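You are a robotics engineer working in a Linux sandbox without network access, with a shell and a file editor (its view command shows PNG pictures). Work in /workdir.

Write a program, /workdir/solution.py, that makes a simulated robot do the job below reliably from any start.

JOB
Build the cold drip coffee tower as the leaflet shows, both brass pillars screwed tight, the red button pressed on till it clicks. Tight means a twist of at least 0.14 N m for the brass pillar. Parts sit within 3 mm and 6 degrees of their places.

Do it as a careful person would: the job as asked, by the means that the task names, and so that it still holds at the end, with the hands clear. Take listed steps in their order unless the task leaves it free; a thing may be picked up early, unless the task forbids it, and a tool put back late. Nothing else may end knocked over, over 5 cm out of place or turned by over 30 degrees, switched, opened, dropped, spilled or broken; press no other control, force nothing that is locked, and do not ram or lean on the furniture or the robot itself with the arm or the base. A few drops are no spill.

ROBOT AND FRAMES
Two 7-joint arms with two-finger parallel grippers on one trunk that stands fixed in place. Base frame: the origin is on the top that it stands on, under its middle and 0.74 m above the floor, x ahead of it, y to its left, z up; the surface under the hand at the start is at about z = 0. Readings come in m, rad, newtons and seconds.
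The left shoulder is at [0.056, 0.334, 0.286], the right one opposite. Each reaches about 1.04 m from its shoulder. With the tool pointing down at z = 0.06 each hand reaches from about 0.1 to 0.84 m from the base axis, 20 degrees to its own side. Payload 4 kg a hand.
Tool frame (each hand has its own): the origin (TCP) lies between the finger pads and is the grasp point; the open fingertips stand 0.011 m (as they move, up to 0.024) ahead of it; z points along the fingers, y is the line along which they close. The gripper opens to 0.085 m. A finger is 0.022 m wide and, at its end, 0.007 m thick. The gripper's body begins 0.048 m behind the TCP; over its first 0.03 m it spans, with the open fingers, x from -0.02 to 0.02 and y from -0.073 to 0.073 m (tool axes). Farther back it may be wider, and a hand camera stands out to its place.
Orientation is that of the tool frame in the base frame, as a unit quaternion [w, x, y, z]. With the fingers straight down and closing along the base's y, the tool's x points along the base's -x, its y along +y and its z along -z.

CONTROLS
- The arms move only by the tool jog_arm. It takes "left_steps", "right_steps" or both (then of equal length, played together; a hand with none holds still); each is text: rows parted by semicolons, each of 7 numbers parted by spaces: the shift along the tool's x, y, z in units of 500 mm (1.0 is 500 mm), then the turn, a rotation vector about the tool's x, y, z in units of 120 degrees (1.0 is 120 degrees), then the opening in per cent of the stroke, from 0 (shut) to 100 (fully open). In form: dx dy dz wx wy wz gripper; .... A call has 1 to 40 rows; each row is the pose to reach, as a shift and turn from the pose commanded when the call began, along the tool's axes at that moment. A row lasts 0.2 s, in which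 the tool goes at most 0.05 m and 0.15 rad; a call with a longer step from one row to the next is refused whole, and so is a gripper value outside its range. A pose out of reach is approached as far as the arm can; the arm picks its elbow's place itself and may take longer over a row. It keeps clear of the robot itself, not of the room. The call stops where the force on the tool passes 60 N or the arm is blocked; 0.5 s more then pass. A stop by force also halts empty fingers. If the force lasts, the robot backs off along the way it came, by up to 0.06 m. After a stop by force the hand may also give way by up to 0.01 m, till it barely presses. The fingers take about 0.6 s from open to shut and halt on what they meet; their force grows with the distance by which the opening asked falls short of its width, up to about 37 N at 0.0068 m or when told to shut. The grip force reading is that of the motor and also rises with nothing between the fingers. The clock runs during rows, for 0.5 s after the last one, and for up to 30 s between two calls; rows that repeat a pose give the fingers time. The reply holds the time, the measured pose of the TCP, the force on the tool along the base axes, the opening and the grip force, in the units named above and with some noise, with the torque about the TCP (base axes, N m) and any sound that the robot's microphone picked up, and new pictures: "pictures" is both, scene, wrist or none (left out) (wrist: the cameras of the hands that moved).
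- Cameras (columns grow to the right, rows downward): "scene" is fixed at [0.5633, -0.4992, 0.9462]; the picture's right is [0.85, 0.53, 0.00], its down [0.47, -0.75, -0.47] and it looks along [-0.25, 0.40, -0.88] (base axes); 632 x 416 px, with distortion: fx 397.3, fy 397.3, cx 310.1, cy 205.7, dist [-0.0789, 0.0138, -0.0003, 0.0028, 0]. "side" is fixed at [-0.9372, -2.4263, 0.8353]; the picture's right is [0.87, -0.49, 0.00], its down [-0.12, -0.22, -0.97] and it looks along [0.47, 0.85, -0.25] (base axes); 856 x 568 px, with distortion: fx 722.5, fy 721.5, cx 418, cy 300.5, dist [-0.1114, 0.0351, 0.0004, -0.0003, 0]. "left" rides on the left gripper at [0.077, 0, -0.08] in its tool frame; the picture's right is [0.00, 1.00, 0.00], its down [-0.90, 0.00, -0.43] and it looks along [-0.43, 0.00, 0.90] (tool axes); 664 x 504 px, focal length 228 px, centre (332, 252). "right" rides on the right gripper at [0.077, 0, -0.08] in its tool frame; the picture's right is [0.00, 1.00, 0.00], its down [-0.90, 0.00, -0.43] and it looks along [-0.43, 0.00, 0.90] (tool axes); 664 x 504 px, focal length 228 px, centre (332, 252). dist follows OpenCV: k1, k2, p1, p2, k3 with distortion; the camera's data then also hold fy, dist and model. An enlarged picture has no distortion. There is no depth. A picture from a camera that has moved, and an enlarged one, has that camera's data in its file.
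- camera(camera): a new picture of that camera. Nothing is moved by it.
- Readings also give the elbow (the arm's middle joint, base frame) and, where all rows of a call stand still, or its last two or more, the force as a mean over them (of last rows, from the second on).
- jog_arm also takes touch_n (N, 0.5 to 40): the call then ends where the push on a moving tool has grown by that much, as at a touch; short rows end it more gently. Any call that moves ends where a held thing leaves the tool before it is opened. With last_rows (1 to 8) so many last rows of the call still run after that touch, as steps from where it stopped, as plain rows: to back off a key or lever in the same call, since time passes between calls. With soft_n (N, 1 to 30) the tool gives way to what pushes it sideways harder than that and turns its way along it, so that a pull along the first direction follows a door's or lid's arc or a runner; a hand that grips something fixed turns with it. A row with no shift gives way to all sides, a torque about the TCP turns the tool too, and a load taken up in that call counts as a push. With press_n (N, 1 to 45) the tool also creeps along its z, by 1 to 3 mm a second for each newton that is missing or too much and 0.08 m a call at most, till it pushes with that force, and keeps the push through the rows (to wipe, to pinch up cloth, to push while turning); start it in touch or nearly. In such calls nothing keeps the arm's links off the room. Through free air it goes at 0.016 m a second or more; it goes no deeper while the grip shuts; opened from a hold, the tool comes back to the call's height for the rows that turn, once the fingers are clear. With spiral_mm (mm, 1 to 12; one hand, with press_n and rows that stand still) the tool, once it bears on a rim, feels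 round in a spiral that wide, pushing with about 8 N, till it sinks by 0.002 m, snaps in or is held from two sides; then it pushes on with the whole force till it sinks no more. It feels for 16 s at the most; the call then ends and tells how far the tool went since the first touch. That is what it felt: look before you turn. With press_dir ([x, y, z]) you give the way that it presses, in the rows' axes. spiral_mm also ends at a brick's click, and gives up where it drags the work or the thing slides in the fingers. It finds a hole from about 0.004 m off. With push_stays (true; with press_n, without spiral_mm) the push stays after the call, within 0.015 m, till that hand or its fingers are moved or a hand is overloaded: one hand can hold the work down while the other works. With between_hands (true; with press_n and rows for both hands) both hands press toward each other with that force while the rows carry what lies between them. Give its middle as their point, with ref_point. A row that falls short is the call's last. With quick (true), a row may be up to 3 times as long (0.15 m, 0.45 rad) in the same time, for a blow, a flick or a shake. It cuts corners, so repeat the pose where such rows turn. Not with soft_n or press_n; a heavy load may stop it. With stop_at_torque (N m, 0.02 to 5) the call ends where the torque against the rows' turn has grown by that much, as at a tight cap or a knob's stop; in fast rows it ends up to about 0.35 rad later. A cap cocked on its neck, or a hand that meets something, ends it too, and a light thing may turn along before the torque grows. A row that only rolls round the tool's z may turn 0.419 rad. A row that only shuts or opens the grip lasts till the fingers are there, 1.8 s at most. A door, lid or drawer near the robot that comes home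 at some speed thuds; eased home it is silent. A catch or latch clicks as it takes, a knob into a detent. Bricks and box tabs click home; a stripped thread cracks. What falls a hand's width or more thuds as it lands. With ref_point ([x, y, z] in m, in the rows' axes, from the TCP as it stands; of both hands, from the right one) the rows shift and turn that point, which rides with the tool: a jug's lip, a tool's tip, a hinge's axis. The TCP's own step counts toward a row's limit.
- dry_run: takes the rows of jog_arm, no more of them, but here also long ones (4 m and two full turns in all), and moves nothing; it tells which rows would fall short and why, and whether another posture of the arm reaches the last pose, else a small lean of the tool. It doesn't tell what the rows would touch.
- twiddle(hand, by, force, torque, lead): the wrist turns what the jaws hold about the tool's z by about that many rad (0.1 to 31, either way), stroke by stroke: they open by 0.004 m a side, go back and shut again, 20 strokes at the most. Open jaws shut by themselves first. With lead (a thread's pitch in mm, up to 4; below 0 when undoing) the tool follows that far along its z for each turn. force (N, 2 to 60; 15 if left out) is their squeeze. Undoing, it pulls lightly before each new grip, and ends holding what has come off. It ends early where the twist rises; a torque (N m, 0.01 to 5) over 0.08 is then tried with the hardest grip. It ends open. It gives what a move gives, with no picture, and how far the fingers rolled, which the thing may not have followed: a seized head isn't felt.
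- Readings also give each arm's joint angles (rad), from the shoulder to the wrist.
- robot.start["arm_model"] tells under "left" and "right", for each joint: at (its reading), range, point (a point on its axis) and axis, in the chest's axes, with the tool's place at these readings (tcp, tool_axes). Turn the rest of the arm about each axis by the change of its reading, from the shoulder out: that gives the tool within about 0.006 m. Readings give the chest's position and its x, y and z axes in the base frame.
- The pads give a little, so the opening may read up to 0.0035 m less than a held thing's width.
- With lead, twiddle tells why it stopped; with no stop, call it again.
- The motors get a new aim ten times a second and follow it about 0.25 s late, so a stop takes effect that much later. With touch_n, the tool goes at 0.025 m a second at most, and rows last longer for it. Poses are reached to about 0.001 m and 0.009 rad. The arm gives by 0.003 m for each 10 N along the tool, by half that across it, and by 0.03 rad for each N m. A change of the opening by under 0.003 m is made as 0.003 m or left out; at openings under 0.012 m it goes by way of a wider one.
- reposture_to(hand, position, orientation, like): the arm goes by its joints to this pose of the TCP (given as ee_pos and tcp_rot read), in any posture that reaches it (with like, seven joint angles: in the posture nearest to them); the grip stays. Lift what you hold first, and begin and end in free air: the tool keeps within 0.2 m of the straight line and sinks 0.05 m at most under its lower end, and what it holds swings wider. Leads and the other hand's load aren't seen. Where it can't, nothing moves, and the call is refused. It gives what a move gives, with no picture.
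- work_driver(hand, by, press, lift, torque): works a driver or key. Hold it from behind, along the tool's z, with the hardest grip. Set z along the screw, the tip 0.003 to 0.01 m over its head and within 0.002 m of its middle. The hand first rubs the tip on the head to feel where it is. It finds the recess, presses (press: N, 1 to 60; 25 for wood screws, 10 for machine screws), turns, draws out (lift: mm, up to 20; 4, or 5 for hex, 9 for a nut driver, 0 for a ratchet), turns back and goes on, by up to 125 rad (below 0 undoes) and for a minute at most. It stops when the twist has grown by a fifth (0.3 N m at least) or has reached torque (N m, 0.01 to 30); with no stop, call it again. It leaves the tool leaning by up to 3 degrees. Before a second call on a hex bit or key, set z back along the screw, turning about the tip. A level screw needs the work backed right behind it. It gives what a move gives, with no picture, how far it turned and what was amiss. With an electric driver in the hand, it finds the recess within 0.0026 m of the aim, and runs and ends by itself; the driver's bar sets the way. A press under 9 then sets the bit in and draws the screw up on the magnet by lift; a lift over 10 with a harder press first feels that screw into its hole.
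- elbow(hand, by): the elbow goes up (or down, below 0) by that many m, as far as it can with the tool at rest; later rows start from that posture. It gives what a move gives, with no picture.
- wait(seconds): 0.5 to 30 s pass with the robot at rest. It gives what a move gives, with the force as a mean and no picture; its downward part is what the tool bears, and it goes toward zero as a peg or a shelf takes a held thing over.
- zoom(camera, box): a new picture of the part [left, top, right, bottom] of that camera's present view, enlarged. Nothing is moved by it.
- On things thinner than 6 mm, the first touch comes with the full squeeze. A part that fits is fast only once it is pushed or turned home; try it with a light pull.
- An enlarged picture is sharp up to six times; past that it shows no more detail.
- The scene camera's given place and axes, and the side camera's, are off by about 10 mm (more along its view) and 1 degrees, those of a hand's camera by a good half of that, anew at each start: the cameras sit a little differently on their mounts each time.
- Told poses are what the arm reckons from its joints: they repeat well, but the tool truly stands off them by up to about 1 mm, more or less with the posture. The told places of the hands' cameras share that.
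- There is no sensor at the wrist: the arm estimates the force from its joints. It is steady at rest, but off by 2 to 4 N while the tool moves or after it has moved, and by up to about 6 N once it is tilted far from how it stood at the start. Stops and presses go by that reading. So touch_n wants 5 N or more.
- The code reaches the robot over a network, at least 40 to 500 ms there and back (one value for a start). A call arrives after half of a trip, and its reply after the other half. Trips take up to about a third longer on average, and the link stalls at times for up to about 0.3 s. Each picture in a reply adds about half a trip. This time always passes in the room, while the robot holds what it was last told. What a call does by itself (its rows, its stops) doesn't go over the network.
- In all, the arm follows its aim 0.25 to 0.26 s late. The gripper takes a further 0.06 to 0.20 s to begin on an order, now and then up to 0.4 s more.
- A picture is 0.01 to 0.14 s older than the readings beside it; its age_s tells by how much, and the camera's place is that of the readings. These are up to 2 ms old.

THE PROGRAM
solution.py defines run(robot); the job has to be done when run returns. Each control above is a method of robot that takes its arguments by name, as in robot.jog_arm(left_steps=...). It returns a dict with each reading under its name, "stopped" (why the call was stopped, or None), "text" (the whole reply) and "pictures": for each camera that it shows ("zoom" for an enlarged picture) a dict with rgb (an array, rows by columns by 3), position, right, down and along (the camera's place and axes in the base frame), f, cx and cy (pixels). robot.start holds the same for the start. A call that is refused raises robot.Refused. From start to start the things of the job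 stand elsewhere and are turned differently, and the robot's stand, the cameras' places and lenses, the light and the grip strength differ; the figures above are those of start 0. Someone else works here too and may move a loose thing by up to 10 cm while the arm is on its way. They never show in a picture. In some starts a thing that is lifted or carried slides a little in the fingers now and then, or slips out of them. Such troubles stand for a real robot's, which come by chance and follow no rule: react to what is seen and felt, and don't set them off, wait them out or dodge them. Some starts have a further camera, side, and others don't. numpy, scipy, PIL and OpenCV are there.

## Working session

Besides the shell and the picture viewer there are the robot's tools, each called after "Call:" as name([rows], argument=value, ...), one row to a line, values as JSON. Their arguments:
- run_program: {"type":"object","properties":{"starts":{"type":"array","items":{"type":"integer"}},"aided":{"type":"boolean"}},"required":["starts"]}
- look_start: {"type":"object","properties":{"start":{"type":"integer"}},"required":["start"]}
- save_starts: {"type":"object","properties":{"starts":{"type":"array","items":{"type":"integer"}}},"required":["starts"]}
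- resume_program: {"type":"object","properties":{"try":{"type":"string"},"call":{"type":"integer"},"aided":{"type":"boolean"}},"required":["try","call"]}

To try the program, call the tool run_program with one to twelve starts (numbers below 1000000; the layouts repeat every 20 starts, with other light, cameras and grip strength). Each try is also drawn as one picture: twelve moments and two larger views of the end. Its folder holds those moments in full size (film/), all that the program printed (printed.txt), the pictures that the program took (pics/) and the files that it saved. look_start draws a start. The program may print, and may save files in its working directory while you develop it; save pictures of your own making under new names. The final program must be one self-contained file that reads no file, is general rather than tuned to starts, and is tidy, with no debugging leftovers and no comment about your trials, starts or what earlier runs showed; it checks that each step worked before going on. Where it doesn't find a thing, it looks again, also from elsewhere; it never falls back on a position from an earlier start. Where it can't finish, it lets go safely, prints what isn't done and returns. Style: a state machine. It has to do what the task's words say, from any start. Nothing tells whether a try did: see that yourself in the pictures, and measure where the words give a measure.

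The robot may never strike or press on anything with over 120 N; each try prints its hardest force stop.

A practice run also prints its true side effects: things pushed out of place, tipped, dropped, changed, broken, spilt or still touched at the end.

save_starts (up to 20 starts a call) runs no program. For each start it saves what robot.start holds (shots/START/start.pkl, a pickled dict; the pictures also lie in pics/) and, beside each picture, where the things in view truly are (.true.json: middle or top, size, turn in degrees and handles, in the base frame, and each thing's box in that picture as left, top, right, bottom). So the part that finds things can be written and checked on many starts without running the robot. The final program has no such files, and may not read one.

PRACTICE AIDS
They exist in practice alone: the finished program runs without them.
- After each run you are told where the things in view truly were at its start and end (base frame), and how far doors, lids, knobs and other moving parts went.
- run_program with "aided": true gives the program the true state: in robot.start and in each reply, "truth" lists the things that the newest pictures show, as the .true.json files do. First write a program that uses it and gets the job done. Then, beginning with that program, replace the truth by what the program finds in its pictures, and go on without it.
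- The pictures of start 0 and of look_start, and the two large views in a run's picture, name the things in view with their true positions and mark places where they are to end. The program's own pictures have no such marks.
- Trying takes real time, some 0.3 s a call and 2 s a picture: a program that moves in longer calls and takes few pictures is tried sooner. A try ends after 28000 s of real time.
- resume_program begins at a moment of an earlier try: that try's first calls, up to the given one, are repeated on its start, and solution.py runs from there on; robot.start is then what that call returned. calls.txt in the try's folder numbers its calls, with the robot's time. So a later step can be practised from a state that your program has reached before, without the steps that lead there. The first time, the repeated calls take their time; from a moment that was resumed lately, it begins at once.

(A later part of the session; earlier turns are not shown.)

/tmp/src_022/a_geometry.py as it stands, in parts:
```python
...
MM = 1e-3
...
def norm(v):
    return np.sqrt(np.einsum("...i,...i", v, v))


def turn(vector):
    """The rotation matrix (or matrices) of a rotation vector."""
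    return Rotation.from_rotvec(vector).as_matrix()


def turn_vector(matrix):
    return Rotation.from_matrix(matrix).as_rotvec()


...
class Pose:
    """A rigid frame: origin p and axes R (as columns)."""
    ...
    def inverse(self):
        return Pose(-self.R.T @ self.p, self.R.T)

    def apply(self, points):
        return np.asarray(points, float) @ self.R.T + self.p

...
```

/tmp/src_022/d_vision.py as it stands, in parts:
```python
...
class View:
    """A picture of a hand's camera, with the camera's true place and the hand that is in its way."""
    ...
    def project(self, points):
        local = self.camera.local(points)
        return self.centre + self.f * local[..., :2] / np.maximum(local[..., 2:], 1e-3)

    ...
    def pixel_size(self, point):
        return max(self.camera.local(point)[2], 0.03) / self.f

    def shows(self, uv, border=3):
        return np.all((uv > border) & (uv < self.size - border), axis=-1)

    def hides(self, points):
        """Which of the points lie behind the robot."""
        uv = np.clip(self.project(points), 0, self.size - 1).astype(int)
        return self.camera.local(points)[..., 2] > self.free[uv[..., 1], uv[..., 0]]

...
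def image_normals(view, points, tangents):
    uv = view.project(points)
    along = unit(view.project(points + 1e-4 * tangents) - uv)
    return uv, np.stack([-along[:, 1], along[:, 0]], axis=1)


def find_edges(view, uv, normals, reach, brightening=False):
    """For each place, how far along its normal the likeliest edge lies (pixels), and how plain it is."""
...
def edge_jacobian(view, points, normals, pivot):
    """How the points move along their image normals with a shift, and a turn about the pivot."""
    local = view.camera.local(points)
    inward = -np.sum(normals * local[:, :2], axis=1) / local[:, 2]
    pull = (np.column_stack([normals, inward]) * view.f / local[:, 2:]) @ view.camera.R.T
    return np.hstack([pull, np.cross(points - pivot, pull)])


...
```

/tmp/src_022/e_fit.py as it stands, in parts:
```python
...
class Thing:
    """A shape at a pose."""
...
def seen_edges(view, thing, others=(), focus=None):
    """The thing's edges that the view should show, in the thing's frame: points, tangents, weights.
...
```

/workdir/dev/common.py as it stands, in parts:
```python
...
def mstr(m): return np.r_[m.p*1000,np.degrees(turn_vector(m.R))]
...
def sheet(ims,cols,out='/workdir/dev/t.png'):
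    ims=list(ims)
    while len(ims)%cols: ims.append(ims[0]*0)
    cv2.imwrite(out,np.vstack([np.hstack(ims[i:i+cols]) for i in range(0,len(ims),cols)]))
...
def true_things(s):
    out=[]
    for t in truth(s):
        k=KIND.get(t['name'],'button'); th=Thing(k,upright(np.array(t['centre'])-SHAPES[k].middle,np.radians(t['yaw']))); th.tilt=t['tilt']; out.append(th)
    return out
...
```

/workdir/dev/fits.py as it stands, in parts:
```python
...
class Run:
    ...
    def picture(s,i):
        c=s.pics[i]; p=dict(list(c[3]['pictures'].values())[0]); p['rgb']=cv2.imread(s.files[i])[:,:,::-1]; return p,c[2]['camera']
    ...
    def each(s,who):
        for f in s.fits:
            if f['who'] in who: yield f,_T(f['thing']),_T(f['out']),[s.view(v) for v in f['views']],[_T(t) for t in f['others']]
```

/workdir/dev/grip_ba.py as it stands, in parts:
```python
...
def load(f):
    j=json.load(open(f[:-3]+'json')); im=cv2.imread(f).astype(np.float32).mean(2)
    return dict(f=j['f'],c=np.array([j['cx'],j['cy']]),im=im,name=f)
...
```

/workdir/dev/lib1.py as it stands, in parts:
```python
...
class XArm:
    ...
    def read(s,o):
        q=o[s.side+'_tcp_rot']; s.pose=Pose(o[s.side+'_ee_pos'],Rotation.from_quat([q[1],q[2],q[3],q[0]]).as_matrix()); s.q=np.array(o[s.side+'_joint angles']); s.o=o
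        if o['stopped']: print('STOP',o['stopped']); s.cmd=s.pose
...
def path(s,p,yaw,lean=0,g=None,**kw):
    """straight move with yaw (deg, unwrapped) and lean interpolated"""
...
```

```bash
cd /workdir && cat src/m_job.py; cat dev/tail_log.py; cat dev/fits.py
```

```text
# ------------------------------------------------------------ state machine

TRIES_A_STEP = 14
TIGHT = 0.2


class State(enum.Enum):
    (CALIBRATE, SURVEY, CHOOSE, SEARCH, APPROACH, LOCATE, PICK, CARRY, SET_DOWN, ALIGN, INSERT, SCREW, CLICK, RELEASE,
     VERIFY, RECOVER, FINISH, DONE) = range(18)


FASTENING = {"pillar": State.SCREW, "button": State.CLICK}


class Builder:
    """Builds the tower. Each state is the method of its name, which returns the next state."""

    def __init__(self, robot):
        self.robot, self.scene = robot, Scene()
        self.arms = right, left = Arm(robot, "right"), Arm(robot, "left")
        right.other, left.other = left, right
        self.lookout = Lookout(self.arms, self.scene)
        self.arm, self.step, self.tries, self.fastened = right, None, 0, False
        self.part = self.plan = self.seat = self.placing = self.gate = None

    def run(self):
        """Goes from state to state. Each going back counts as a try of the step in hand."""
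        state = State.CALIBRATE
        while state is not State.DONE:
            try:
                following = getattr(self, state.name.lower())()
            except (Trouble, self.robot.Refused) as trouble:
                print(f"{self.step.name if self.step else 'start'}, {state.name.lower()}: {trouble}")
                following = State.DONE if state is State.FINISH else State.RECOVER if self.step else state
            self.tries += following.value <= state.value
            state = State.FINISH if self.tries > TRIES_A_STEP and following is not State.DONE else following

    # ........................................................ getting the part

    def calibrate(self):
        """Learns the hands' cameras and lifts the hands clear of all."""
        for arm in self.arms:
            arm.calibrate_camera()
            arm.go(arm.aim.lifted(max(0, 0.34 - arm.aim.p[2])))
        return State.SURVEY

    def survey(self):
        """Looks over the whole table, and once more from elsewhere if something doesn't show."""
        missing = self.lookout.survey()
        if "base" in missing:
            self.tries += 4
            raise Trouble("the base is not to be seen")
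        return State.SURVEY if set(missing) - {"leaflet", "ring"} and not self.tries else State.CHOOSE

    def choose(self):
        """Takes up the leaflet's next step."""
        scene = self.scene
        step = next((step for step in STEPS if step.name not in scene.tower), None)
        if step is None:
            return State.FINISH
        if step is not self.step:
            self.step, self.tries, self.fastened = step, 0, False
        self.seat = scene.seated(step, scene.spots(step))
        if scene.lost_at is not None or not scene.parts(step.kind):
            return State.SEARCH
        self.part = min(scene.parts(step.kind), key=lambda part: norm(part.middle - self.seat.p))
        return State.APPROACH

    def search(self):
        """Looks for the part, whose place is not known."""
        thing = self.lookout.find_anew(self.step.kind)
        if not thing:
            self.tries += 3
            raise Trouble("it is nowhere to be seen")
        self.scene.add(thing)
        self.part = self.scene.loose[-1]
        return State.APPROACH

    def approach(self):
        """Chooses the arm and the grip, best one that can also put the part in place, and brings the hand over it."""
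        for arm in self.arms:
            self.scene.room(arm).raise_elbow()
        ways = [(abs(lean) - 0.7 * direct + 0.55 * (self.seat.p - self.part.middle) @ arm.outward, (arm, lean, direct))
                for arm in self.arms for lean in LEANS for direct in (True, False)]
        for arm, lean, direct in best_first(ways, len(ways)):
            if self.can_take(arm, lean, direct) and self.reach_over(arm, lean):
                return State.LOCATE
        self.tries += 3
        raise Trouble("neither hand can get at it")

    def locate(self):
        """Looks from close by where the part and its neighbours are now."""
        return State.APPROACH if self.lookout.recheck(self.arm, self.part) else State.PICK

    def pick(self):
        """Closes the fingers on the part and lifts it, unless it only waits to be fastened."""
        arm, part, grip = self.arm, self.part, GRIPS[self.part.kind]
        arm.go(drawn_back(part.pose * self.plan.hold, part.top + 0.012))
        self.lookout.measure_part(arm, part)
        grasp = part.pose * self.plan.hold
        grasp = grasp.lifted(max(0, MM - self.scene.room(arm).headroom(grasp, grip.width * MM)))
        arm.settle(drawn_back(grasp, part.top + 0.008))
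        if arm.jog(arm.line(arm.aim, grasp, 0.005), touch_n=12):
            if norm(arm.pose.p - grasp.p) > 0.004:
                raise Trouble("the fingers met something on their way")
            arm.go(arm.aim.lifted(0.002))
        arm.grip((grip.width - grip.squeeze) * MM)
        if not -4.5 < arm.opening / MM - grip.width < 2 or not arm.holding:
            raise Trouble(f"the fingers closed to {arm.opening / MM:.0f} mm, not on it")
        held = arm.pose.inverse() * part.pose
        self.part = self.scene.take(part)
        arm.load = self.part.at(held.moved(-EY * held.apply(UP * grip.tips * MM)[1]))
        if part.kind in FASTENING and norm(part.pose.p - self.seat.p) < 0.01 and part.pose.tilt < 0.15:
            arm.lower(arm.aim.p[2] - 0.003)
            return FASTENING[part.kind]
        arm.go(arm.aim.lifted(FIRST_LIFT), step=0.015)
        return State.CARRY

    # ..................................................... putting it in place

    def carry(self):
        """Brings the part over the tower, a little aside so that the camera sees where it is to go."""
        arm, lookout = self.arm, self.lookout
        lookout.measure_load(arm)
        self.seat = self.scene.seated(self.step, self.scene.spots(self.step))
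        rows = self.way_to_tower() or lookout.park(arm.other, arm.pose.p) and self.way_to_tower()
        if not rows:
            return State.SET_DOWN
        arm.travel(rows)
        lookout.watch(arm.other, np.mean(self.scene.spots(self.step), axis=0))
        return State.ALIGN

    def set_down(self):
        """Stands the part on a free place of the table, or else puts it back, to take it anew."""
        arm, room = self.arm, self.scene.room(self.arm)
        places = [upright(place) for place in free_places(self.scene, arm, arm.held) if self.part.kind != "rod"]
        for place in (*places, self.part.pose):
            hands = placings(room, arm.load, place)
            found = room.route([(hand.lifted(0.02 + SLIDE), arm.opening, [hand]) for hand in hands])
            if found:
                place = hands[found[0]] * arm.load.pose
                arm.travel(found[1])
                self.lookout.measure_load(arm)
                hand = place * arm.load.pose.inverse()
                arm.settle(hand.lifted(arm.aim.p[2] - hand.p[2]))
                arm.lower(hand.p[2] - 0.003)
                self.scene.add(self.part.at(place))
                self.let_go(TRAVEL_HEIGHT)
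                return State.CHOOSE
        raise Trouble("the hand finds no way to put it down")

    def align(self):
        """Measures the mates, brings the part just over them and measures how it sits in the fingers."""
        arm, step, lookout = self.arm, self.step, self.lookout
        lookout.measure_load(arm)
        if lookout.track_tower(arm):
            return State.CARRY
        self.seat = self.scene.seated(step, [lookout.measure_mate(arm, mate) for mate in step.mates])
        self.gate = self.seat.lifted(step.guided * MM)
        if step.gate:
            self.gate = Pose(lookout.measure_mate(arm, step.gate) - UP * LID_BORE, self.seat.R)
        hover = self.hand_for(self.gate).lifted(0.008)
        arm.settle(hover.lifted(max(0, arm.aim.p[2] - hover.p[2])), ROW_SHIFT)
        if arm.lower(hover.p[2], 0.005):
            arm.go(arm.aim.lifted(0.008))
        lookout.measure_load(arm, from_side=True)
        return State.INSERT

    def insert(self):
        """Lowers the part into its place until it bears, and feels for the way in where it bears too soon."""
        arm, step = self.arm, self.step
        arm.settle(self.hand_for(self.gate).lifted(0.003), touch_n=12)
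        arm.heard = ""
        if step.gate:
            self.feed(self.hand_for(self.gate).p[2] - 0.008, 0)
            arm.settle(self.hand_for(self.seat).lifted((step.guided + 3) * MM), 0.003)
        end = self.hand_for(self.seat).lifted(step.short * MM)
        lacking = self.lowest_tips() - finger_tips(end, arm.opening)
        slid = max(0, arm.load.pose.inverse().p[2] - self.plan.hold.p[2])
        if lacking < 0:
            self.feed(end.p[2], min(0.004 + slid, -lacking))
        elif arm.lower(end.p[2] + lacking):
            raise Trouble("it met the chamber's rim")
        return FASTENING.get(step.kind, State.RELEASE)

    def screw(self):
        """Turns the pillar down its stud until it is tight. A leaning hand can't, and takes it anew."""
        arm = self.arm
        arm.load = None
        for _ in range(5 if angle_between(arm.pose.axis, -UP) < 0.12 else 0):
            stop = arm.command(self.robot.twiddle, hand=arm.side, by=31, force=20, torque=TIGHT, lead=1.5)
            arm.asked, self.fastened = arm.opening, "torque asked" in (stop or "")
            if self.fastened or arm.pose.p[2] < (self.seat * self.plan.hold).p[2] - 0.006:
                break
        return State.RELEASE

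    def click(self):
        """Presses the button onto the rod until it has snapped on."""
        for push in (12, 22, 32):
            if "snap" not in self.arm.heard:
                self.arm.lower(self.arm.aim.p[2] - 0.006 - 0.0003 * push, touch=push)
        self.fastened |= "snap" in self.arm.heard
        return State.RELEASE

    def release(self):
        """Opens the fingers and draws the hand up and away."""
        self.let_go(max(self.scene.top, self.part.at(self.seat).top) + 0.02)
        return State.VERIFY

    def verify(self):
        """Sees whether the part sits where it should; in doubt, again from another side."""
        arm, part = self.arm, self.part.at(self.seat)
        arm.grip(FULL_OPENING)
        for widely in (False, True):
            if widely:
                self.lookout.hover(arm, part.middle, (60, -60, 120, -120, 0))
            seen, sure = self.lookout.inspect(arm, part, widely)
            if sure > 0.15 and sits(seen, part) and self.fastened == (part.kind in FASTENING):
                self.scene.tower[self.step.name] = part.at(settled(seen, part))
                return State.CHOOSE
        if sure > 0.2:
            self.scene.loose.append(seen)
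        else:
            self.scene.lost_at = part.middle
        raise Trouble("it isn't firmly in its place yet")

    # ....................................................... mishaps, the end

    def recover(self):
        """Draws the hand back, with the part if it still has it."""
        arm = self.arm
        if arm.load and arm.holding:
            arm.go(arm.aim.lifted(np.clip(self.scene.top + 0.04 - arm.held.bottom, 0, 0.05)), step=0.01)
            return State.CARRY
        if arm.load and norm((arm.held.pose.p - self.seat.p)[:2]) < 0.015:
            return State.RELEASE
        if arm.load:
            self.scene.lost_at, arm.load = arm.held.middle, None
        arm.grip(max(arm.opening, GRIPS[self.step.kind].width * MM + LET_GO))
        arm.go(drawn_back(arm.aim, TRAVEL_HEIGHT))
        return State.CHOOSE

    def finish(self):
        """Tells what is left undone, puts down what a hand still holds and clears the hands."""
        left = [step.name for step in STEPS if step.name not in self.scene.tower]
        print("Not done: " + ", ".join(left) if left else "The tower is built.")
        if self.arm.load:
            try:
                self.set_down()
            except Trouble:
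                self.arm.lower(0.025, 0.005)
                self.let_go(TRAVEL_HEIGHT)
        for arm in self.arms:
            self.lookout.park(arm)
        return State.DONE

    # ................................................................ helpers

    def can_take(self, arm, lean, direct):
        """Whether the hand, leaning so, could take the part and then put it in its place, or else on the table."""
        room = self.scene.room(arm, self.part, alone=True)
        plans = grips(room, self.part, lean)
        if not plans:
            return False
        load = Thing(self.step.kind, plans[0].hold.inverse())
        places = [self.seat] if direct else map(upright, free_places(self.scene, arm, self.part)[:2])
        return (any(placings(room, load, place, direct * self.lowest_tips()) for place in places)
                and self.way_to_part(arm, plans, alone=True))

    def reach_over(self, arm, lean):
        """Brings the hand over the part, if a way is free once the other hand watches the tower or is parked."""
        scene, lookout = self.scene, self.lookout
        for make_way, spot in ((lookout.watch, np.mean(scene.spots(self.step), axis=0)), (lookout.park, self.part.middle)):
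            make_way(arm.other, spot)
            plans = grips(scene.room(arm, self.part), self.part, lean)
            found = self.way_to_part(arm, plans)
            if found:
                self.arm, self.plan = arm, plans[found[0]]
                arm.travel(found[1], self.plan.opening)
                return True
        return False

    def way_to_part(self, arm, plans, alone=False):
        goals = [(lookout_over(self.part, hold), opening, [grasp, grasp.lifted(FIRST_LIFT)])
                 for hold, opening in plans for grasp in [self.part.pose * hold]]
        return self.scene.room(arm, alone=alone).route(goals)

    def way_to_tower(self):
        """Chooses how the hand is to stand at the part's place. Returns the rows that lead near it, if any do."""
        arm, room, goals = self.arm, self.scene.room(self.arm), []
        for hand in placings(room, arm.load, self.seat, self.lowest_tips()):
            over = hand.lifted(self.scene.top + 0.01 + SLIDE - min(self.seat.p[2], hand_corners(hand, 0)[:, 2].min()))
            ahead, beside = unit(np.cross(over.R[:, 1], UP)), over.R[:, 1]
            plain = self.part.shape.round and over.R[2, 0] < 0.85
            asides = [0.06 * ahead] if plain else [0.03 * ahead + side * beside for side in (0.06, -0.06)]
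            goals += [(over.moved(aside), arm.opening, [over, hand]) for aside in asides
                      if room.gap(over.moved(aside), arm.opening, arm.load) > 0.008]
        found = room.route(goals)
        if found:
            self.placing = goals[found[0]][2][-1] * arm.load.pose
        return found and found[1]

    def hand_for(self, place):
        """The pose of the hand that has its load at a place, turned about its axis as was planned."""
        spin = wrap(self.placing.yaw - place.yaw)
        if not self.part.shape.round:
            spin = np.pi * round(spin / np.pi)
        return place.turned(UP * spin) * self.arm.load.pose.inverse()

    def lowest_tips(self):
        """How low the finger tips may go: they don't fit into the chamber with the filter."""
        return self.scene.tower["chamber"].top + 1.5 * MM if self.step.kind == "filter" else 0.0

    def feed(self, height, beyond):
        """Lowers the hand to a height, or up to so much farther until its load bears."""
        arm = self.arm
        for _ in range(2):
            if not arm.lower(height - beyond) or arm.pose.p[2] < height + 1.5 * MM:
                return
            arm.jog([arm.aim] * 3, press_n=10, spiral_mm=3, press_dir=[float(x) for x in -arm.aim.R[2]])
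            if arm.pose.p[2] < height + 1.5 * MM:
                return
        raise Trouble(f"it stays {(arm.pose.p[2] - height) / MM:.0f} mm above its place")

    def let_go(self, height):
        """Opens the fingers a little and lifts the hand until all of it is above a height."""
        arm = self.arm
        arm.load = None
        arm.grip(GRIPS[self.step.kind].width * MM + LET_GO)
        arm.go(arm.aim.lifted(max(0, height - hand_corners(arm.aim, arm.opening)[:, 2].min())), step=0.02)


def sits(seen, meant):
    """Whether a part is seen in the place that is meant for it."""
    off = seen.middle - meant.middle
    play = 0.005 if seen.kind == "rod" else 0.0027
    return norm(off[:2]) < 0.003 and -0.005 < off[2] < play and seen.pose.tilt < 0.09


def settled(seen, meant):
    """The pose to note for a part in its place: as it is seen where it has play, else as it is meant."""
    if seen.kind in ("pillar", "finial"):
        return meant.pose
    return Pose([*seen.pose.p[:2], meant.pose.p[2]], seen.pose.R if seen.kind == "rod" else meant.pose.R)


def run(robot):
    Builder(robot).run()
# ======== dev only ========
import pickle, time, traceback, resource
np.set_printoptions(precision=2,suppress=True,linewidth=200)
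cv2.setNumThreads(1)
_LOG=open('log.txt','w',buffering=1)
def log(*a): print(*a,file=_LOG)
def _mm(p): return np.round(np.array(p)*1000,1)
def _t(t): return f'{t.kind}{_mm(t.pose.p)} lean{np.round(np.degrees(t.pose.axis[:2]),1)}'+('' if t.shape.round else f' yaw {np.degrees(t.pose.yaw):.1f}')
_KEYS=('head pan','time:','chest ','left_','right_','left joints','right joints')
class Rec:
    def __init__(s,r): s.r=r; s.start=r.start; s.Refused=r.Refused; s.calls=[]; s.n=globals().get('CALL0',0); s.g={}; s.t=0; s.save('start',{},r.start)
    def save(s,n,k,o): s.calls.append((s.n,n,k,{**o,'pictures':{c:{a:b for a,b in p.items() if a!='rgb'} for c,p in o.get('pictures',{}).items()}}))
    def __getattr__(s,n):
        def f(**k):
            s.n+=1
            try: o=getattr(s.r,n)(**k)
            except s.Refused as e: log(f'  #{s.n} {n} REFUSED {e}'); s.calls.append((s.n,n,k,str(e))); raise
            s.save(n,k,o); s.t=o.get('time',s.t)
            side=k.get('hand') or ('left' if 'left_steps' in k else 'right')
            extra=' | '.join(l for l in o['text'].split('\n') if l and not l.startswith(_KEYS)) if n not in('zoom','camera') else ''
            extra=extra.replace('the force on the tool changed by as much as was asked; the commanded pose now lies on the row\'s line, as far along as the tool got','TOUCH')
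            opts={a:b for a,b in k.items() if not a.endswith('_steps')}
            if n not in('zoom','camera'):
                gf=o[side+'_gripper_force']
                if s.g.get(side,0)>8 and gf<0.7*s.g[side] and any(a.load for a in _B[0].arms): extra+=f' GRIPDIP {s.g[side]}->{gf}'
                s.g[side]=gf
            if n not in('zoom','camera') and (extra or opts or o['stopped']):
                log(f'  #{s.n} t{s.t} {n} {opts} p{_mm(o[side+"_ee_pos"])} F{o[side+"_wrist_force"]} w{o[side+"_grip_width"]*1000:.1f} g{o[side+"_gripper_force"]} {extra}')
            return o
        return f
def _ov(v,things,others,focus=None):
    im=(255*np.clip(v.rgb*v.gain/255,0,1)**.7).astype(np.uint8)[:,:,::-1].copy()
    for t in things:
        p,_,w=seen_edges(v,t,[o for o in others if o.shape is not t.shape or norm(o.pose.p-t.pose.p)>.012],focus)
        for (a,b),ww in zip(v.project(t.pose.apply(p))-.5,w): cv2.circle(im,(int(a*16),int(b*16)),20,(0,255,0) if ww>.9 else (255,255,0) if ww>.4 else (255,0,255),-1,cv2.LINE_AA,4)
    return im
_FITS=[]; _PIC=[0]; _pic=Arm.picture
def _picture(s,*a,**k):
    p=_pic(s,*a,**k); _PIC[0]+=1; return p
Arm.picture=_picture; _look=Arm.look
def _lookf(s,*a,**k):
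    v=_look(s,*a,**k); v.serial=_PIC[0]-1; v.gain=s.gain; return v
Arm.look=_lookf
def _keep(who,thing,out,views,leeway,others,focus):
    T=lambda t:(t.kind,t.pose.p,t.pose.R)
    _FITS.append(dict(n=_B[0].robot.n,who=who,thing=T(thing),out=T(out),leeway=leeway,others=[T(t) for t in others],focus=focus,views=[(v.serial,v.camera.p,v.camera.R,v.gain,cv2.imencode('.png',np.uint16(np.minimum(v.free,6)*1e4))[1].tobytes()) for v in views]))
_LF=[]; _fit=fit; _B=[]; _DEPTH=[0]
def fit(thing,views,leeway,others=(),focus=None):
    out=_fit(thing,views,leeway,others,focus); import sys; who=sys._getframe(1).f_code.co_name
    if who not in('near','is_gone'):
        b=_B[0]; d=out.pose.p-thing.pose.p; e=[round(float(evidence(out,[v],others,focus)),2) for v in views]
        if who!='measure_load' or not _LF: _keep(who,thing,out,views,leeway,others,focus)
        if who=='measure_load': _LF.append((out,e,views,others)); return out
        log(f'  fit#{b.robot.n} {who} {_t(out)} d{_mm(d)} tool-d{_mm(d@b.arm.pose.R)} ev{e}')
        cv2.imwrite(f'f{b.robot.n:03d}_{who}_{thing.kind}{len(_DEPTH)}.jpg',np.hstack([_ov(v,[out],others,focus) for v in views]),[1,80]); _DEPTH.append(0)
    return out
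def _wrap(cls,name,show):
    g=getattr(cls,name)
    def f(s,*a,**k):
        t0=time.time(); o=g(s,*a,**k); m=show(s,o,a)
        if m: log(m,f'[{time.time()-t0:.0f}s]')
        return o
    setattr(cls,name,f)
_wrap(Search,'best',lambda s,o,a:f'  search {s.kind} {o[1]:.2f} '+(_t(o[0]) if o[0] else ''))
_ml=Lookout.measure_load
def ml(s,arm,**k):
    h=arm.held; _LF.clear(); o=_ml(s,arm,**k); n=arm.held; d=n.pose.p-h.pose.p; N=_B[0].robot.n
    log(f'  load#{N} {_t(n)} tool-d{_mm(d@arm.pose.R)} '+' '.join(f'{(t.pose.p-h.pose.p)[2]*1000:.1f}:{e}' for t,e,_,_ in _LF)+(' SLID' if norm(d)>.003 else ''))
    cv2.imwrite(f'f{N:03d}_load_{n.kind}.jpg',np.hstack([_ov(v,[n],_LF[0][3]) for v in _LF[0][2]]),[1,80]); return o
Lookout.measure_load=ml
_gone=is_gone
def is_gone(t,v,o):
    r=_gone(t,v,o)
    if r: log('  GONE',_t(t))
    return r
_near=Search.near
def near(s,*a,**k):
    import sys; o=_near(s,*a,**k)
    if sys._getframe(1).f_code.co_name not in('best','<listcomp>'): log(f'  near {o[1]:.2f} {_t(o[0])}')
    return o
Search.near=near
def _snap(b):
    T=lambda t:(t.kind,t.pose.p.tolist(),t.pose.R.tolist()); s=b.scene
    return dict(fixed=[T(t) for t in s.fixed],loose=[T(t) for t in s.loose],tower={k:T(t) for k,t in s.tower.items()},low=s.low.tolist(),high=s.high.tolist(),
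                arms=[(a.mount.p.tolist(),a.mount.R.tolist(),np.array(a.gain).tolist(),a.asked,a.aim.p.tolist(),a.aim.R.tolist()) for a in b.arms],call=b.robot.n,arm_model={h:{k:np.array(v).tolist() for k,v in m.items()} for h,m in b.robot.start['arm_model'].items()})
_SNAPS={}
def _state(name):
    g=getattr(Builder,name)
    def f(b):
        if name=='choose' and b.scene.tower:
            _SNAPS[b.robot.n]=_snap(b); pickle.dump(_SNAPS,open('snaps.pkl','wb'))
            if len(b.scene.tower)-1>=globals().get('STOP_AFTER',99): return State.DONE
        if name=='calibrate' and 'SNAP' in globals():
            T=lambda k,p,R:Thing(k,Pose(p,R)); s=b.scene; s.fixed=[T(*t) for t in SNAP['fixed']]; s.loose=[T(*t) for t in SNAP['loose']]; s.tower={k:T(*t) for k,t in SNAP['tower'].items()}; s.low,s.high=np.array(SNAP['low']),np.array(SNAP['high'])
            for t in s.loose: s.rest(t)
            for a,m in zip(b.arms,SNAP['arms']): a.mount=Pose(m[0],m[1]); a.gain=np.array(m[2]); a.asked=m[3]; a.aim=Pose(m[4],m[5]) if len(m)==6 else a.aim
            return State.CHOOSE
        if name not in('choose',): log(f'{"== " if name=="approach" else ""}{name} {b.step.name if b.step else ""} {b.arm.side} #{b.robot.n} t{b.robot.t} real{time.time()-_T0:.0f} cpu{time.process_time():.0f} mb{resource.getrusage(0).ru_maxrss//1000}')
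        try: o=g(b)
        except Exception as e: log('  !!',type(e).__name__,e); raise
        if name in('insert','screw','click') and b.arm.load: log('  RESULT',b.step.name,'off',_mm(b.arm.held.pose.p-b.seat.p))
        if name=='approach': log('  plan',b.arm.side,'yaw',round(np.degrees(Pose(R=b.arm.pose.R@POINTING_DOWN).yaw)),'open',round(b.plan.opening*1000),'q',b.arm.posture)
        if name=='pick': log('  grip',round(b.arm.opening*1000,1))
        if name=='carry': log('  yaw',round(np.degrees(Pose(R=b.arm.pose.R@POINTING_DOWN).yaw)),'q',b.arm.posture,'grip',round(b.arm.opening*1000,1))
        return o
    setattr(Builder,name,f)
for _s in State:
    if _s is not State.DONE: _state(_s.name.lower())
_T0=time.time()
def run(robot):
    r=Rec(robot)
    if 'SNAP' in globals() and 'arm_model' not in r.start: r.start={**r.start,'arm_model':SNAP['arm_model']}
    b=Builder(r); _B.append(b)
    try: b.run()
    except Exception: log(traceback.format_exc()); print(traceback.format_exc()[-600:])
    finally: pickle.dump(r.calls,open('calls.pkl','wb')); pickle.dump(_FITS,open('fits.pkl','wb'))
"""rebuilds the views of the logged fits"""
exec(open('/workdir/dev/common.py').read())
def _T(t): return Thing(t[0],Pose(t[1],t[2]))
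class Run:
    def __init__(s,r):
        s.d=f'/workdir/runs/{r}'; s.fits=pickle.load(open(s.d+'/fits.pkl','rb')); s.files=[f for f in sorted(glob.glob(s.d+'/pics/*.png'),key=lambda f:int(os.path.basename(f).split('_')[0])) if not os.path.basename(f).startswith('000_')]
        s.calls=pickle.load(open(s.d+'/calls.pkl','rb')); s.pics=[c for c in s.calls if c[1] in('zoom','camera')]
        S=list(pickle.load(open(s.d+'/snaps.pkl','rb')).values())[0]; s.mount={h:Pose(a[0],a[1]) for h,a in zip(('right','left'),S['arms'])}; s.gain={h:np.array(a[2]) for h,a in zip(('right','left'),S['arms'])}
    def picture(s,i):
        c=s.pics[i]; p=dict(list(c[3]['pictures'].values())[0]); p['rgb']=cv2.imread(s.files[i])[:,:,::-1]; return p,c[2]['camera']
    def view(s,v):
        p,side=s.picture(v[0]); w=View(p,gain=v[3]); w.camera=Pose(v[1],v[2]); f=cv2.imdecode(np.frombuffer(v[4],np.uint8),-1)/np.float32(1e4); w.free=np.where(f>5.9,np.float32(FAR),f); w.side=side; w.gain=v[3]; return w
    def each(s,who):
        for f in s.fits:
            if f['who'] in who: yield f,_T(f['thing']),_T(f['out']),[s.view(v) for v in f['views']],[_T(t) for t in f['others']]
```

```bash
cd /workdir && cat dev/common.py | head -60; cat dev/svchk.py; ls runs | tr '\n' ' '; ls shots/4; python3 -c "
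import json,glob
f=glob.glob('shots/4/pics/*scene*.true.json')[0]
print(open(f).read()[:1500])"
```

```text
import sys,glob,json,pickle,os,time
for _f in sorted(glob.glob('/workdir/src/*.py')): exec(compile(open(_f).read(),_f,'exec'))
np.set_printoptions(precision=3,suppress=True,linewidth=170)
def pic(f):
    j=json.load(open(f[:-3]+'json')); j['rgb']=cv2.imread(f)[:,:,::-1]
    if isinstance(j['right'],dict): j['arms']=dict(right=j['right'],left=j['left']); j['right']=np.cross(j['down'],j['along'])
    return j
def mstr(m): return np.r_[m.p*1000,np.degrees(turn_vector(m.R))]
_M={}
def mount_of(d,side):
    if (d,side) not in _M: _M[d,side]=calibrate([View(pic(f'{d}/pics/000_{side}.png')),View(pic(f'{d}/cal_{side}.png'))])[0]
    return _M[d,side]
def truth(s):
    return list({(t['name'],tuple(t['centre'])):t for f in glob.glob(f'/workdir/shots/{s%20}/pics/*.true.json') for t in json.load(open(f))['things']}.values())
def overlay(v,things,others=(),gam=.7,k=1):
    im=(255*np.clip(v.rgb/255,0,1)**gam).astype(np.uint8)[:,:,::-1].copy()
    if k!=1: im=cv2.resize(im,None,fx=k,fy=k,interpolation=cv2.INTER_CUBIC)
    for t in things:
        p,_,w=seen_edges(v,t,[o for o in others if o is not t])
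        for (a,b),ww in zip(v.project(t.pose.apply(p))*k-.5,w):
            cv2.circle(im,(int(a*16),int(b*16)),14,(0,255,0) if ww>.9 else (255,255,0) if ww>.4 else (255,0,255),-1,cv2.LINE_AA,4)
    return im
def sheet(ims,cols,out='/workdir/dev/t.png'):
    ims=list(ims)
    while len(ims)%cols: ims.append(ims[0]*0)
    cv2.imwrite(out,np.vstack([np.hstack(ims[i:i+cols]) for i in range(0,len(ims),cols)]))
def pstr(p): return f'{p.p*1000} tilt {np.degrees(p.axis[:2])} yaw {np.degrees(p.yaw):.2f}'
KIND={'drip tower base':'base','cork coaster':'coaster','glass carafe':'carafe','carafe collar':'collar','walnut deck':'deck','pillar finial':'finial','amber coffee chamber':'chamber','stem filter':'filter','drip spreader':'spreader','drip valve seat':'seat','valve rod':'rod','blue water tank':'tank','tank lid':'lid','brass pillar':'pillar'}
def true_things(s):
    out=[]
    for t in truth(s):
        k=KIND.get(t['name'],'button'); th=Thing(k,upright(np.array(t['centre'])-SHAPES[k].middle,np.radians(t['yaw']))); th.tilt=t['tilt']; out.append(th)
    return out
def survey006(st):
    d=f'runs/006_start{st}/pics'; V=[]
    for side,z in(('right','001'),('left','002')):
        m=calibrate([View(pic(f'{d}/000_{side}.png')),View(pic(f'{d}/{z}_zoom.png'))])[0]
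        g=white_balance(View(pic(f'{d}/000_{side}.png'),m)); V+=[View(pic(f),m,gain=g,robot_blocks=COLS) for f in sorted(glob.glob(f'{d}/0*_{side}.png'))]
    return V
def topview(V,z=0.008,x=(-.05,.8),y=(-.65,.75),res=.001):
    g=np.stack(np.meshgrid(np.arange(x[1],x[0],-res),np.arange(y[1],y[0],-res),[z],indexing='ij'),-1)[:,:,0]; acc=0;n=0
    for v in V:
        uv=v.project(g); w=(v.shows(uv)&~v.hides(g)&(v.camera.local(g)[...,2]>.05))/norm(g-v.camera.p)**14
        acc=acc+sample(v.rgb,uv)*w[...,None]; n=n+w
    im=(255*(acc/(n[...,None]+1e-9)/255)**.7).astype(np.uint8)[:,:,::-1].copy()
    for a in np.arange(-.6,.8,.1):
        r,c=int((x[1]-a)/res),int((y[1]-a)/res); cv2.line(im,(0,r),(9999,r),(255,0,255),1); cv2.line(im,(c,0),(c,9999),(255,0,255),1); cv2.putText(im,f'{a:.1f}',(c,10),0,.4,(0,0,255)); cv2.putText(im,f'{a:.1f}',(0,r),0,.4,(0,0,255))
    return im

COLS=[np.concatenate([swept((r,z),np.arange(12)*np.pi/6) for z in (z0,z0+.05)])+[x,y,0] for x,y,r,h in((.056,.334,.05,.35),(.056,-.334,.05,.35),(0,0,.06,.1)) for z0 in np.arange(0,h,.05)]
"""svchk.py RUN.. : survey result against truth"""
exec(open('/workdir/dev/common.py').read())
for r in sys.argv[1:]:
    r=r.rstrip('/').split('/')[-1]; S=list(pickle.load(open(f'/workdir/runs/{r}/snaps.pkl','rb')).values())[0]; st=int(r.split('start')[1])
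    T=[Thing(k,Pose(p,R)) for k,p,R in S['fixed']+S['loose']+list(S['tower'].values())]
    miss=list(SEARCH_ORDER); [miss.remove(t.kind) for t in T if t.kind in miss]
    bad=[]
    for t in true_things(st):
        d=min([norm(t.middle-u.middle) for u in T if u.kind.replace('stand','rod')==t.kind],default=9)
        if d>.003: bad.append(f'{t.kind}:{d*1000:.1f}')
    L=open(f'/workdir/runs/{r}/log.txt').read()
    ev=sorted((float(l.split()[2]),l.split()[1]) for l in L.split('\n') if l.startswith('  search'))[:3]
    print(r,'missing',miss,'off',bad,'weak',ev,'bounds',np.round(S['low'],2),np.round(S['high'],2),'calls',S['call'],[l.split()[-1] for l in L.split('\n') if ' mb' in l][-1])
002_start0 003_start0 004_start0 005_start0 006_start0 006_start1 006_start2 006_start3 007_start0 007_start16 007_start3 008_start0 008_start2 008_start3 009_start0 009_start2 010_start23 010_start25 010_start27 012_start1 012_start35 013_start0 014_start0 015_start0 016_start0 017_start0 018_start0 019_start1 019_start10 019_start11 019_start16 019_start2 019_start3 019_start4 019_start5 019_start6 019_start7 019_start8 019_start9 020_start41 020_start43 020_start44 020_start46 020_start47 020_start48 020_start50 020_start51 021_start52 021_start53 021_start54 021_start55 021_start57 021_start58 021_start59 022_start61 022_start62 022_start63 022_start64 022_start65 022_start66 022_start67 022_start73 022_start75 022_start77 pics
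start.pkl
{"time_s": 0.0, "things": [{"name": "drip tower base", "centre": [0.208, 0.102, 0.061], "size": [0.16, 0.09, 0.121], "yaw": 20.0, "tilt": 0, "foot_top_z": [0.0, 0.121], "box": [265, 119, 333, 175]}, {"name": "cork coaster", "centre": [0.21, 0.26, 0.021], "size": [0.058, 0.058, 0.009], "yaw": -90.0, "tilt": 0, "foot_top_z": [0.016, 0.025], "box": [291, 104, 312, 120]}, {"name": "glass carafe", "centre": [0.132, -0.016, 0.028], "size": [0.056, 0.056, 0.056], "yaw": 172.0, "tilt": 0, "foot_top_z": [0.0, 0.056], "box": [253, 170, 276, 199]}, {"name": "carafe collar", "centre": [0.338, -0.024, 0.015], "size": [0.046, 0.046, 0.014], "yaw": -28.0, "tilt": 0, "foot_top_z": [0.008, 0.022], "box": [340, 185, 359, 201]}, {"name": "walnut deck", "centre": [0.275, 0.42, 0.02], "size": [0.152, 0.06, 0.008], "yaw": -90.0, "tilt": 0, "foot_top_z": [0.016, 0.024], "box": [314, 62, 335, 95]}, {"name": "walnut deck", "centre": [0.365, 0.42, 0.02], "size": [0.152, 0.06, 0.008], "yaw": -90.0, "tilt": 0, "foot_top_z": [0.016, 0.024], "box": [344, 63, 365, 97]}, {"name": "pillar finial", "centre": [0.295, 0.3, 0.019], "size": [0.018, 0.018, 0.023], "yaw": -90.0, "tilt": 0, "foot_top_z": [0.008, 0.031], "box": [328, 101, 334, 109]}, {"name": "pillar finial", "centre": [0.442, 0.435, 0.011], "size": [0.018, 0.018, 0.023], "yaw": 69.0, "tilt": 0, "foot_top_z": [0.0, 0.023], "box": [375, 77, 382, 85]}, {"name": "amber coffee chamber", "centre": [0.216, -0.407, 0.026], "size": [0.052, 0.052, 0.052], "ya
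```

```bash
cd /workdir && cat > /tmp/c1.py <<'E'
exec(open('/workdir/dev/fits.py').read())
for r in sorted(glob.glob('/workdir/runs/022_*')):
    R=Run(os.path.basename(r)); s=R.calls[0][3]
    print(r[-7:],[ (h,s[h+'_grip_width'],np.round(R.mount[h].p*1000,1),np.round(np.degrees(turn_vector(R.mount[h].R)),2), round(R.picture(i)[0]['f'],1),R.picture(i)[0]['cx'],R.picture(i)[0]['cy']) for h,i in(('right',0),('left',2))])
print(R.picture(0)[0].keys(), R.picture(1)[0].keys())
E
python3 /tmp/c1.py
```

```text
start61 [('right', 0.0852, array([-1.6,  1.6, 11.3]), array([ 0.05, -0.03,  0.19]), 227.5, 332.0, 252.0), ('left', 0.0852, array([-1.7, -3.2,  3.2]), array([-0.28,  0.14, -0.38]), 227.5, 332.0, 252.0)]
start62 [('right', 0.0853, array([-0.5,  2.9,  3.3]), array([-0.08,  0.44,  0.01]), 227.5, 332.0, 252.0), ('left', 0.0853, array([-3.2, -2.2,  3.4]), array([-0.15, -0.28, -0.13]), 227.5, 332.0, 252.0)]
start63 [('right', 0.0851, array([-2.8,  1.4, -5.2]), array([-0.11, -0.2 ,  0.04]), 227.5, 332.0, 252.0), ('left', 0.0851, array([ 0.7,  1.5, -5.8]), array([ 0.19,  0.1 , -0.77]), 227.5, 332.0, 252.0)]
start64 [('right', 0.0852, array([ -4.7,   2.5, -11.9]), array([ 0.33, -0.31,  0.38]), 227.5, 332.0, 252.0), ('left', 0.0852, array([  1.7,   0.5, -13.6]), array([ 0.03, -0.02, -0.28]), 227.5, 332.0, 252.0)]
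start65 [('right', 0.0851, array([  2.4,  -2.2, -13.8]), array([-0.22,  0.2 , -0.02]), 227.5, 332.0, 252.0), ('left', 0.0851, array([-1.6,  2. , -1.6]), array([ 0.34, -0.1 ,  0.02]), 227.5, 332.0, 252.0)]
start66 [('right', 0.0851, array([-1.8,  6.2,  2.6]), array([-0.21,  0.77, -0.36]), 227.5, 332.0, 252.0), ('left', 0.0851, array([-6.4, -2.3, -4.4]), array([ 0.22,  0.3 , -0.14]), 227.5, 332.0, 252.0)]
start67 [('right', 0.0851, array([ 0.3, -2.5, -3.5]), array([ 0.23,  0.25, -0.13]), 227.5, 332.0, 252.0), ('left', 0.0851, array([-0.5,  3.3, -4.1]), array([ 0.01, -0.1 ,  0.16]), 227.5, 332.0, 252.0)]
start73 [('right', 0.0853, array([-0.4, -1.5, -0.3]), array([ 0.34, -0.03,  0.08]), 227.5, 332.0, 252.0), ('left', 0.0853, array([-3.1, -1.7, -7.6]), array([ 0.2 , -0.09,  0.21]), 227.5, 332.0, 252.0)]
start75 [('right', 0.0852, array([ 0. ,  4.2, -0.5]), array([-0.67, -0.16,  0.38]), 227.5, 332.0, 252.0), ('left', 0.0852, array([-3.1,  0.3,  6.7]), array([ 0.02,  0.01, -0.47]), 227.5, 332.0, 252.0)]
start77 [('right', 0.0851, array([  2. , -10.5,  -0.4]), array([0.01, 0.35, 0.06]), 227.5, 332.0, 252.0), ('left', 0.0851, array([3. , 1.6, 9.5]), array([ 0.31, -0.44, -0.63]), 227.5, 332.0, 252.0)]
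dict_keys(['position', 'right', 'down', 'along', 'f', 'cx', 'cy', 'age_s', 'rgb']) dict_keys(['position', 'right', 'down', 'along', 'f', 'cx', 'cy', 'age_s', 'rgb'])
```

```bash
cd /workdir && cat > /tmp/c2.py <<'E'
exec(open('/workdir/dev/fits.py').read())
def bundle(R,side,st,withf):
    """mount from things at their true places"""
    S=list(pickle.load(open(R.d+'/snaps.pkl','rb')).values())[0]
    T=[t for t in true_things(st) if t.tilt==0 and t.kind not in('rod','button')]
    allT=[Thing(k,Pose(p,Rr)) for k,p,Rr in S['fixed']+S['loose']+list(S['tower'].values())]
    V=[]
    for i,c in enumerate(R.pics):
        if c[0]>S['call']: break
        p,s=R.picture(i)
        if s==side and i>=4: V.append(View(p,R.mount[side],gain=R.gain[side]))
    near=[(th,vs[0]) for f,th,out,vs,oth in R.each(('measure_part',)) if vs[0].side==side]
    mount=R.mount[side]; fs=1.0
    items=[(t,v) for v in V for t in T if v.shows(v.project(t.middle),20) and not v.hides(t.middle)]
    for th,v in near:
        c=[t for t in T if t.kind==th.kind and norm(t.middle-th.middle)<.005]
        if c: items.append((c[0],v))
    for v in {v for _,v in items}: v.f0=v.f
    for reach in (4,3,2,1.5,1.5):
        A=np.eye(7)*1e-3; b=np.zeros(7); A[6,6]+=1e12*(not withf)
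        for t,v in items:
            v.camera=v.told*mount; v.f=v.f0*fs
            pts,tg,w=seen_edges(v,t,[o for o in allT if norm(o.middle-t.middle)>.02 and o.kind!='mat'])
            if len(pts)<10: continue
            pts=t.pose.apply(pts); uv,n=image_normals(v,pts,tg@t.pose.R.T); px=max(1.3,reach*MM/v.pixel_size(t.middle))
            found,plain=find_edges(v,uv,n,px)
            J=-edge_jacobian(v,pts,n,v.camera.p)@np.kron(np.eye(2),v.told.R)
            J=np.column_stack([J,np.sum((uv-v.centre)*n,1)])
            ww=w*plain/(1+(found/(.4*px))**2)/px**2; ww/=max(ww.sum()*px**2,20)
            A+=J.T@(J*ww[:,None]); b+=J.T@(ww*found)
        ch=np.linalg.solve(A,b); mount=Pose(mount.p+ch[:3],turn(ch[3:6])@mount.R); fs*=1+ch[6]
    return mount,fs,len(items)
for r in sys.argv[1:]:
    R=Run(r); st=int(r.split('start')[1])
    for side in('right','left'):
        print(r,side,'fingers',mstr(R.mount[side]))
        for wf in(0,1):
            m,fs,n=bundle(R,side,st,wf); print('     things-fingers',mstr(m)-mstr(R.mount[side]),'f',round(fs,4),n)
E
OMP_NUM_THREADS=1 python3 /tmp/c2.py 022_start64 022_start62 & OMP_NUM_THREADS=1 python3 /tmp/c2.py 022_start65 022_start77 > /tmp/o2; wait; cat /tmp/o2
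```

```text
022_start64 right fingers [ -4.662   2.543 -11.858   0.332  -0.314   0.383]
     things-fingers [-0.089 -0.461 -0.635 -0.133 -0.014 -0.104] f 1.0 39
     things-fingers [-0.099 -0.586 -2.365 -0.154 -0.011 -0.101] f 1.0049 39
022_start64 left fingers [  1.728   0.51  -13.616   0.035  -0.019  -0.278]
     things-fingers [ 0.11   0.123 -3.326  0.113 -0.115  0.056] f 1.0 52
     things-fingers [ 0.13   0.063 -5.464  0.103 -0.113  0.053] f 1.0061 52
022_start62 right fingers [-0.532  2.9    3.323 -0.075  0.443  0.01 ]
     things-fingers [ 1.256  0.552 -0.494  0.177 -0.379 -0.059] f 1.0 40
     things-fingers [ 1.321  0.404 -2.418  0.155 -0.39  -0.058] f 1.0059 40
022_start62 left fingers [-3.152 -2.178  3.43  -0.146 -0.279 -0.13 ]
     things-fingers [ 0.938 -0.014 -0.27   0.045  0.044  0.047] f 1.0 40
     things-fingers [ 1.009  0.035 -2.171  0.05   0.035  0.046] f 1.0058 40
022_start65 right fingers [  2.376  -2.162 -13.784  -0.221   0.199  -0.017]
     things-fingers [-1.218  0.096 -1.25   0.188  0.238  0.026] f 1.0 51
     things-fingers [-1.25  -0.209 -3.386  0.141  0.237  0.031] f 1.0057 51
022_start65 left fingers [-1.561  2.016 -1.566  0.341 -0.096  0.017]
     things-fingers [-0.26  -0.165 -0.172  0.054  0.073  0.154] f 1.0 52
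     things-fingers [-0.262 -0.128  0.395  0.06   0.073  0.155] f 0.9983 52
022_start77 right fingers [  2.028 -10.457  -0.359   0.013   0.353   0.055]
     things-fingers [-0.409 -0.171 -0.521  0.016  0.071 -0.034] f 1.0 47
     things-fingers [-0.402 -0.208 -0.777  0.011  0.07  -0.034] f 1.0007 47
022_start77 left fingers [ 3.019  1.573  9.506  0.308 -0.442 -0.635]
     things-fingers [ 0.29  -0.072  0.378 -0.21  -0.133 -0.046] f 1.0 48
     things-fingers [ 0.3   -0.074 -0.694 -0.213 -0.133 -0.047] f 1.0031 48
```

```bash
cd /workdir && cat > /tmp/c3.py <<'E'
exec(open('/workdir/dev/fits.py').read())
for r in sorted(glob.glob('/workdir/runs/022_*')):
    R=Run(os.path.basename(r)); s=R.calls[0][3]
    for h,i in(('right',0),('left',2)):
        w,x,y,z=s[h+'_tcp_rot']; P=Pose(s[h+'_ee_pos'],Rotation.from_quat([x,y,z,w]).as_matrix())
        v=View(R.picture(i)[0]); print(r[-7:],h,mstr(P.inverse()*v.tool), 'fz',R.picture(i+1)[0]['f'],R.picture(i+1)[0]['cx'],R.picture(i+1)[0]['cy'])
ims=[]
for r,i in(('022_start64',3),('022_start65',1),('022_start62',3),('022_start77',3)):
    R=Run(r); im=R.picture(i)[0]['rgb'][:,:,::-1]; ims.append((255*(im/255)**.55).astype(np.uint8))
sheet(ims,2)
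E
python3 /tmp/c3.py
```

```text
start61 right [-0.532  0.886  0.175 -0.014  0.02  -0.005] fz 454.9 332.0 0.0
start61 left [-1.066 -0.48  -0.075 -0.036 -0.02   0.061] fz 454.9 332.0 0.0
start62 right [-0.181  1.107  0.024 -0.024 -0.056 -0.015] fz 454.9 332.0 0.0
start62 left [-1.207 -0.435 -0.297  0.034 -0.034  0.029] fz 454.9 332.0 0.0
start63 right [ 0.335  1.073  0.233  0.004  0.138 -0.055] fz 454.9 332.0 0.0
start63 left [-1.613 -0.234  0.183  0.042  0.062  0.019] fz 454.9 332.0 0.0
start64 right [ 0.43   0.796  0.125 -0.058  0.092 -0.082] fz 454.9 332.0 0.0
start64 left [-2.232  0.586  3.66  -0.049  0.083  0.023] fz 454.9 332.0 0.0
start65 right [-0.474 -1.269  1.731  0.104 -0.051 -0.097] fz 454.9 332.0 0.0
start65 left [ 0.985  0.591  0.286  0.094  0.033 -0.019] fz 454.9 332.0 0.0
start66 right [-1.289 -0.373  0.014  0.031 -0.064  0.021] fz 454.9 332.0 0.0
start66 left [ 0.186 -1.708 -0.01  -0.014 -0.085  0.016] fz 454.9 332.0 0.0
start67 right [-0.314  0.782 -0.214 -0.108 -0.01   0.051] fz 454.9 332.0 0.0
start67 left [-1.336 -0.547 -0.134 -0.059 -0.026  0.022] fz 454.9 332.0 0.0
start73 right [-0.439 -0.998  0.262 -0.004 -0.028  0.003] fz 454.9 332.0 0.0
start73 left [ 0.918 -0.173  0.017  0.039  0.013 -0.103] fz 454.9 332.0 0.0
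start75 right [0.025 0.956 0.424 0.035 0.018 0.071] fz 454.9 332.0 0.0
start75 left [-1.42   0.199  0.082 -0.001  0.099  0.038] fz 454.9 332.0 0.0
start77 right [-0.307 -0.529  0.194 -0.113  0.109  0.065] fz 454.9 332.0 0.0
start77 left [ 0.954 -0.068 -0.148 -0.081  0.038  0.06 ] fz 454.9 332.0 0.0
```

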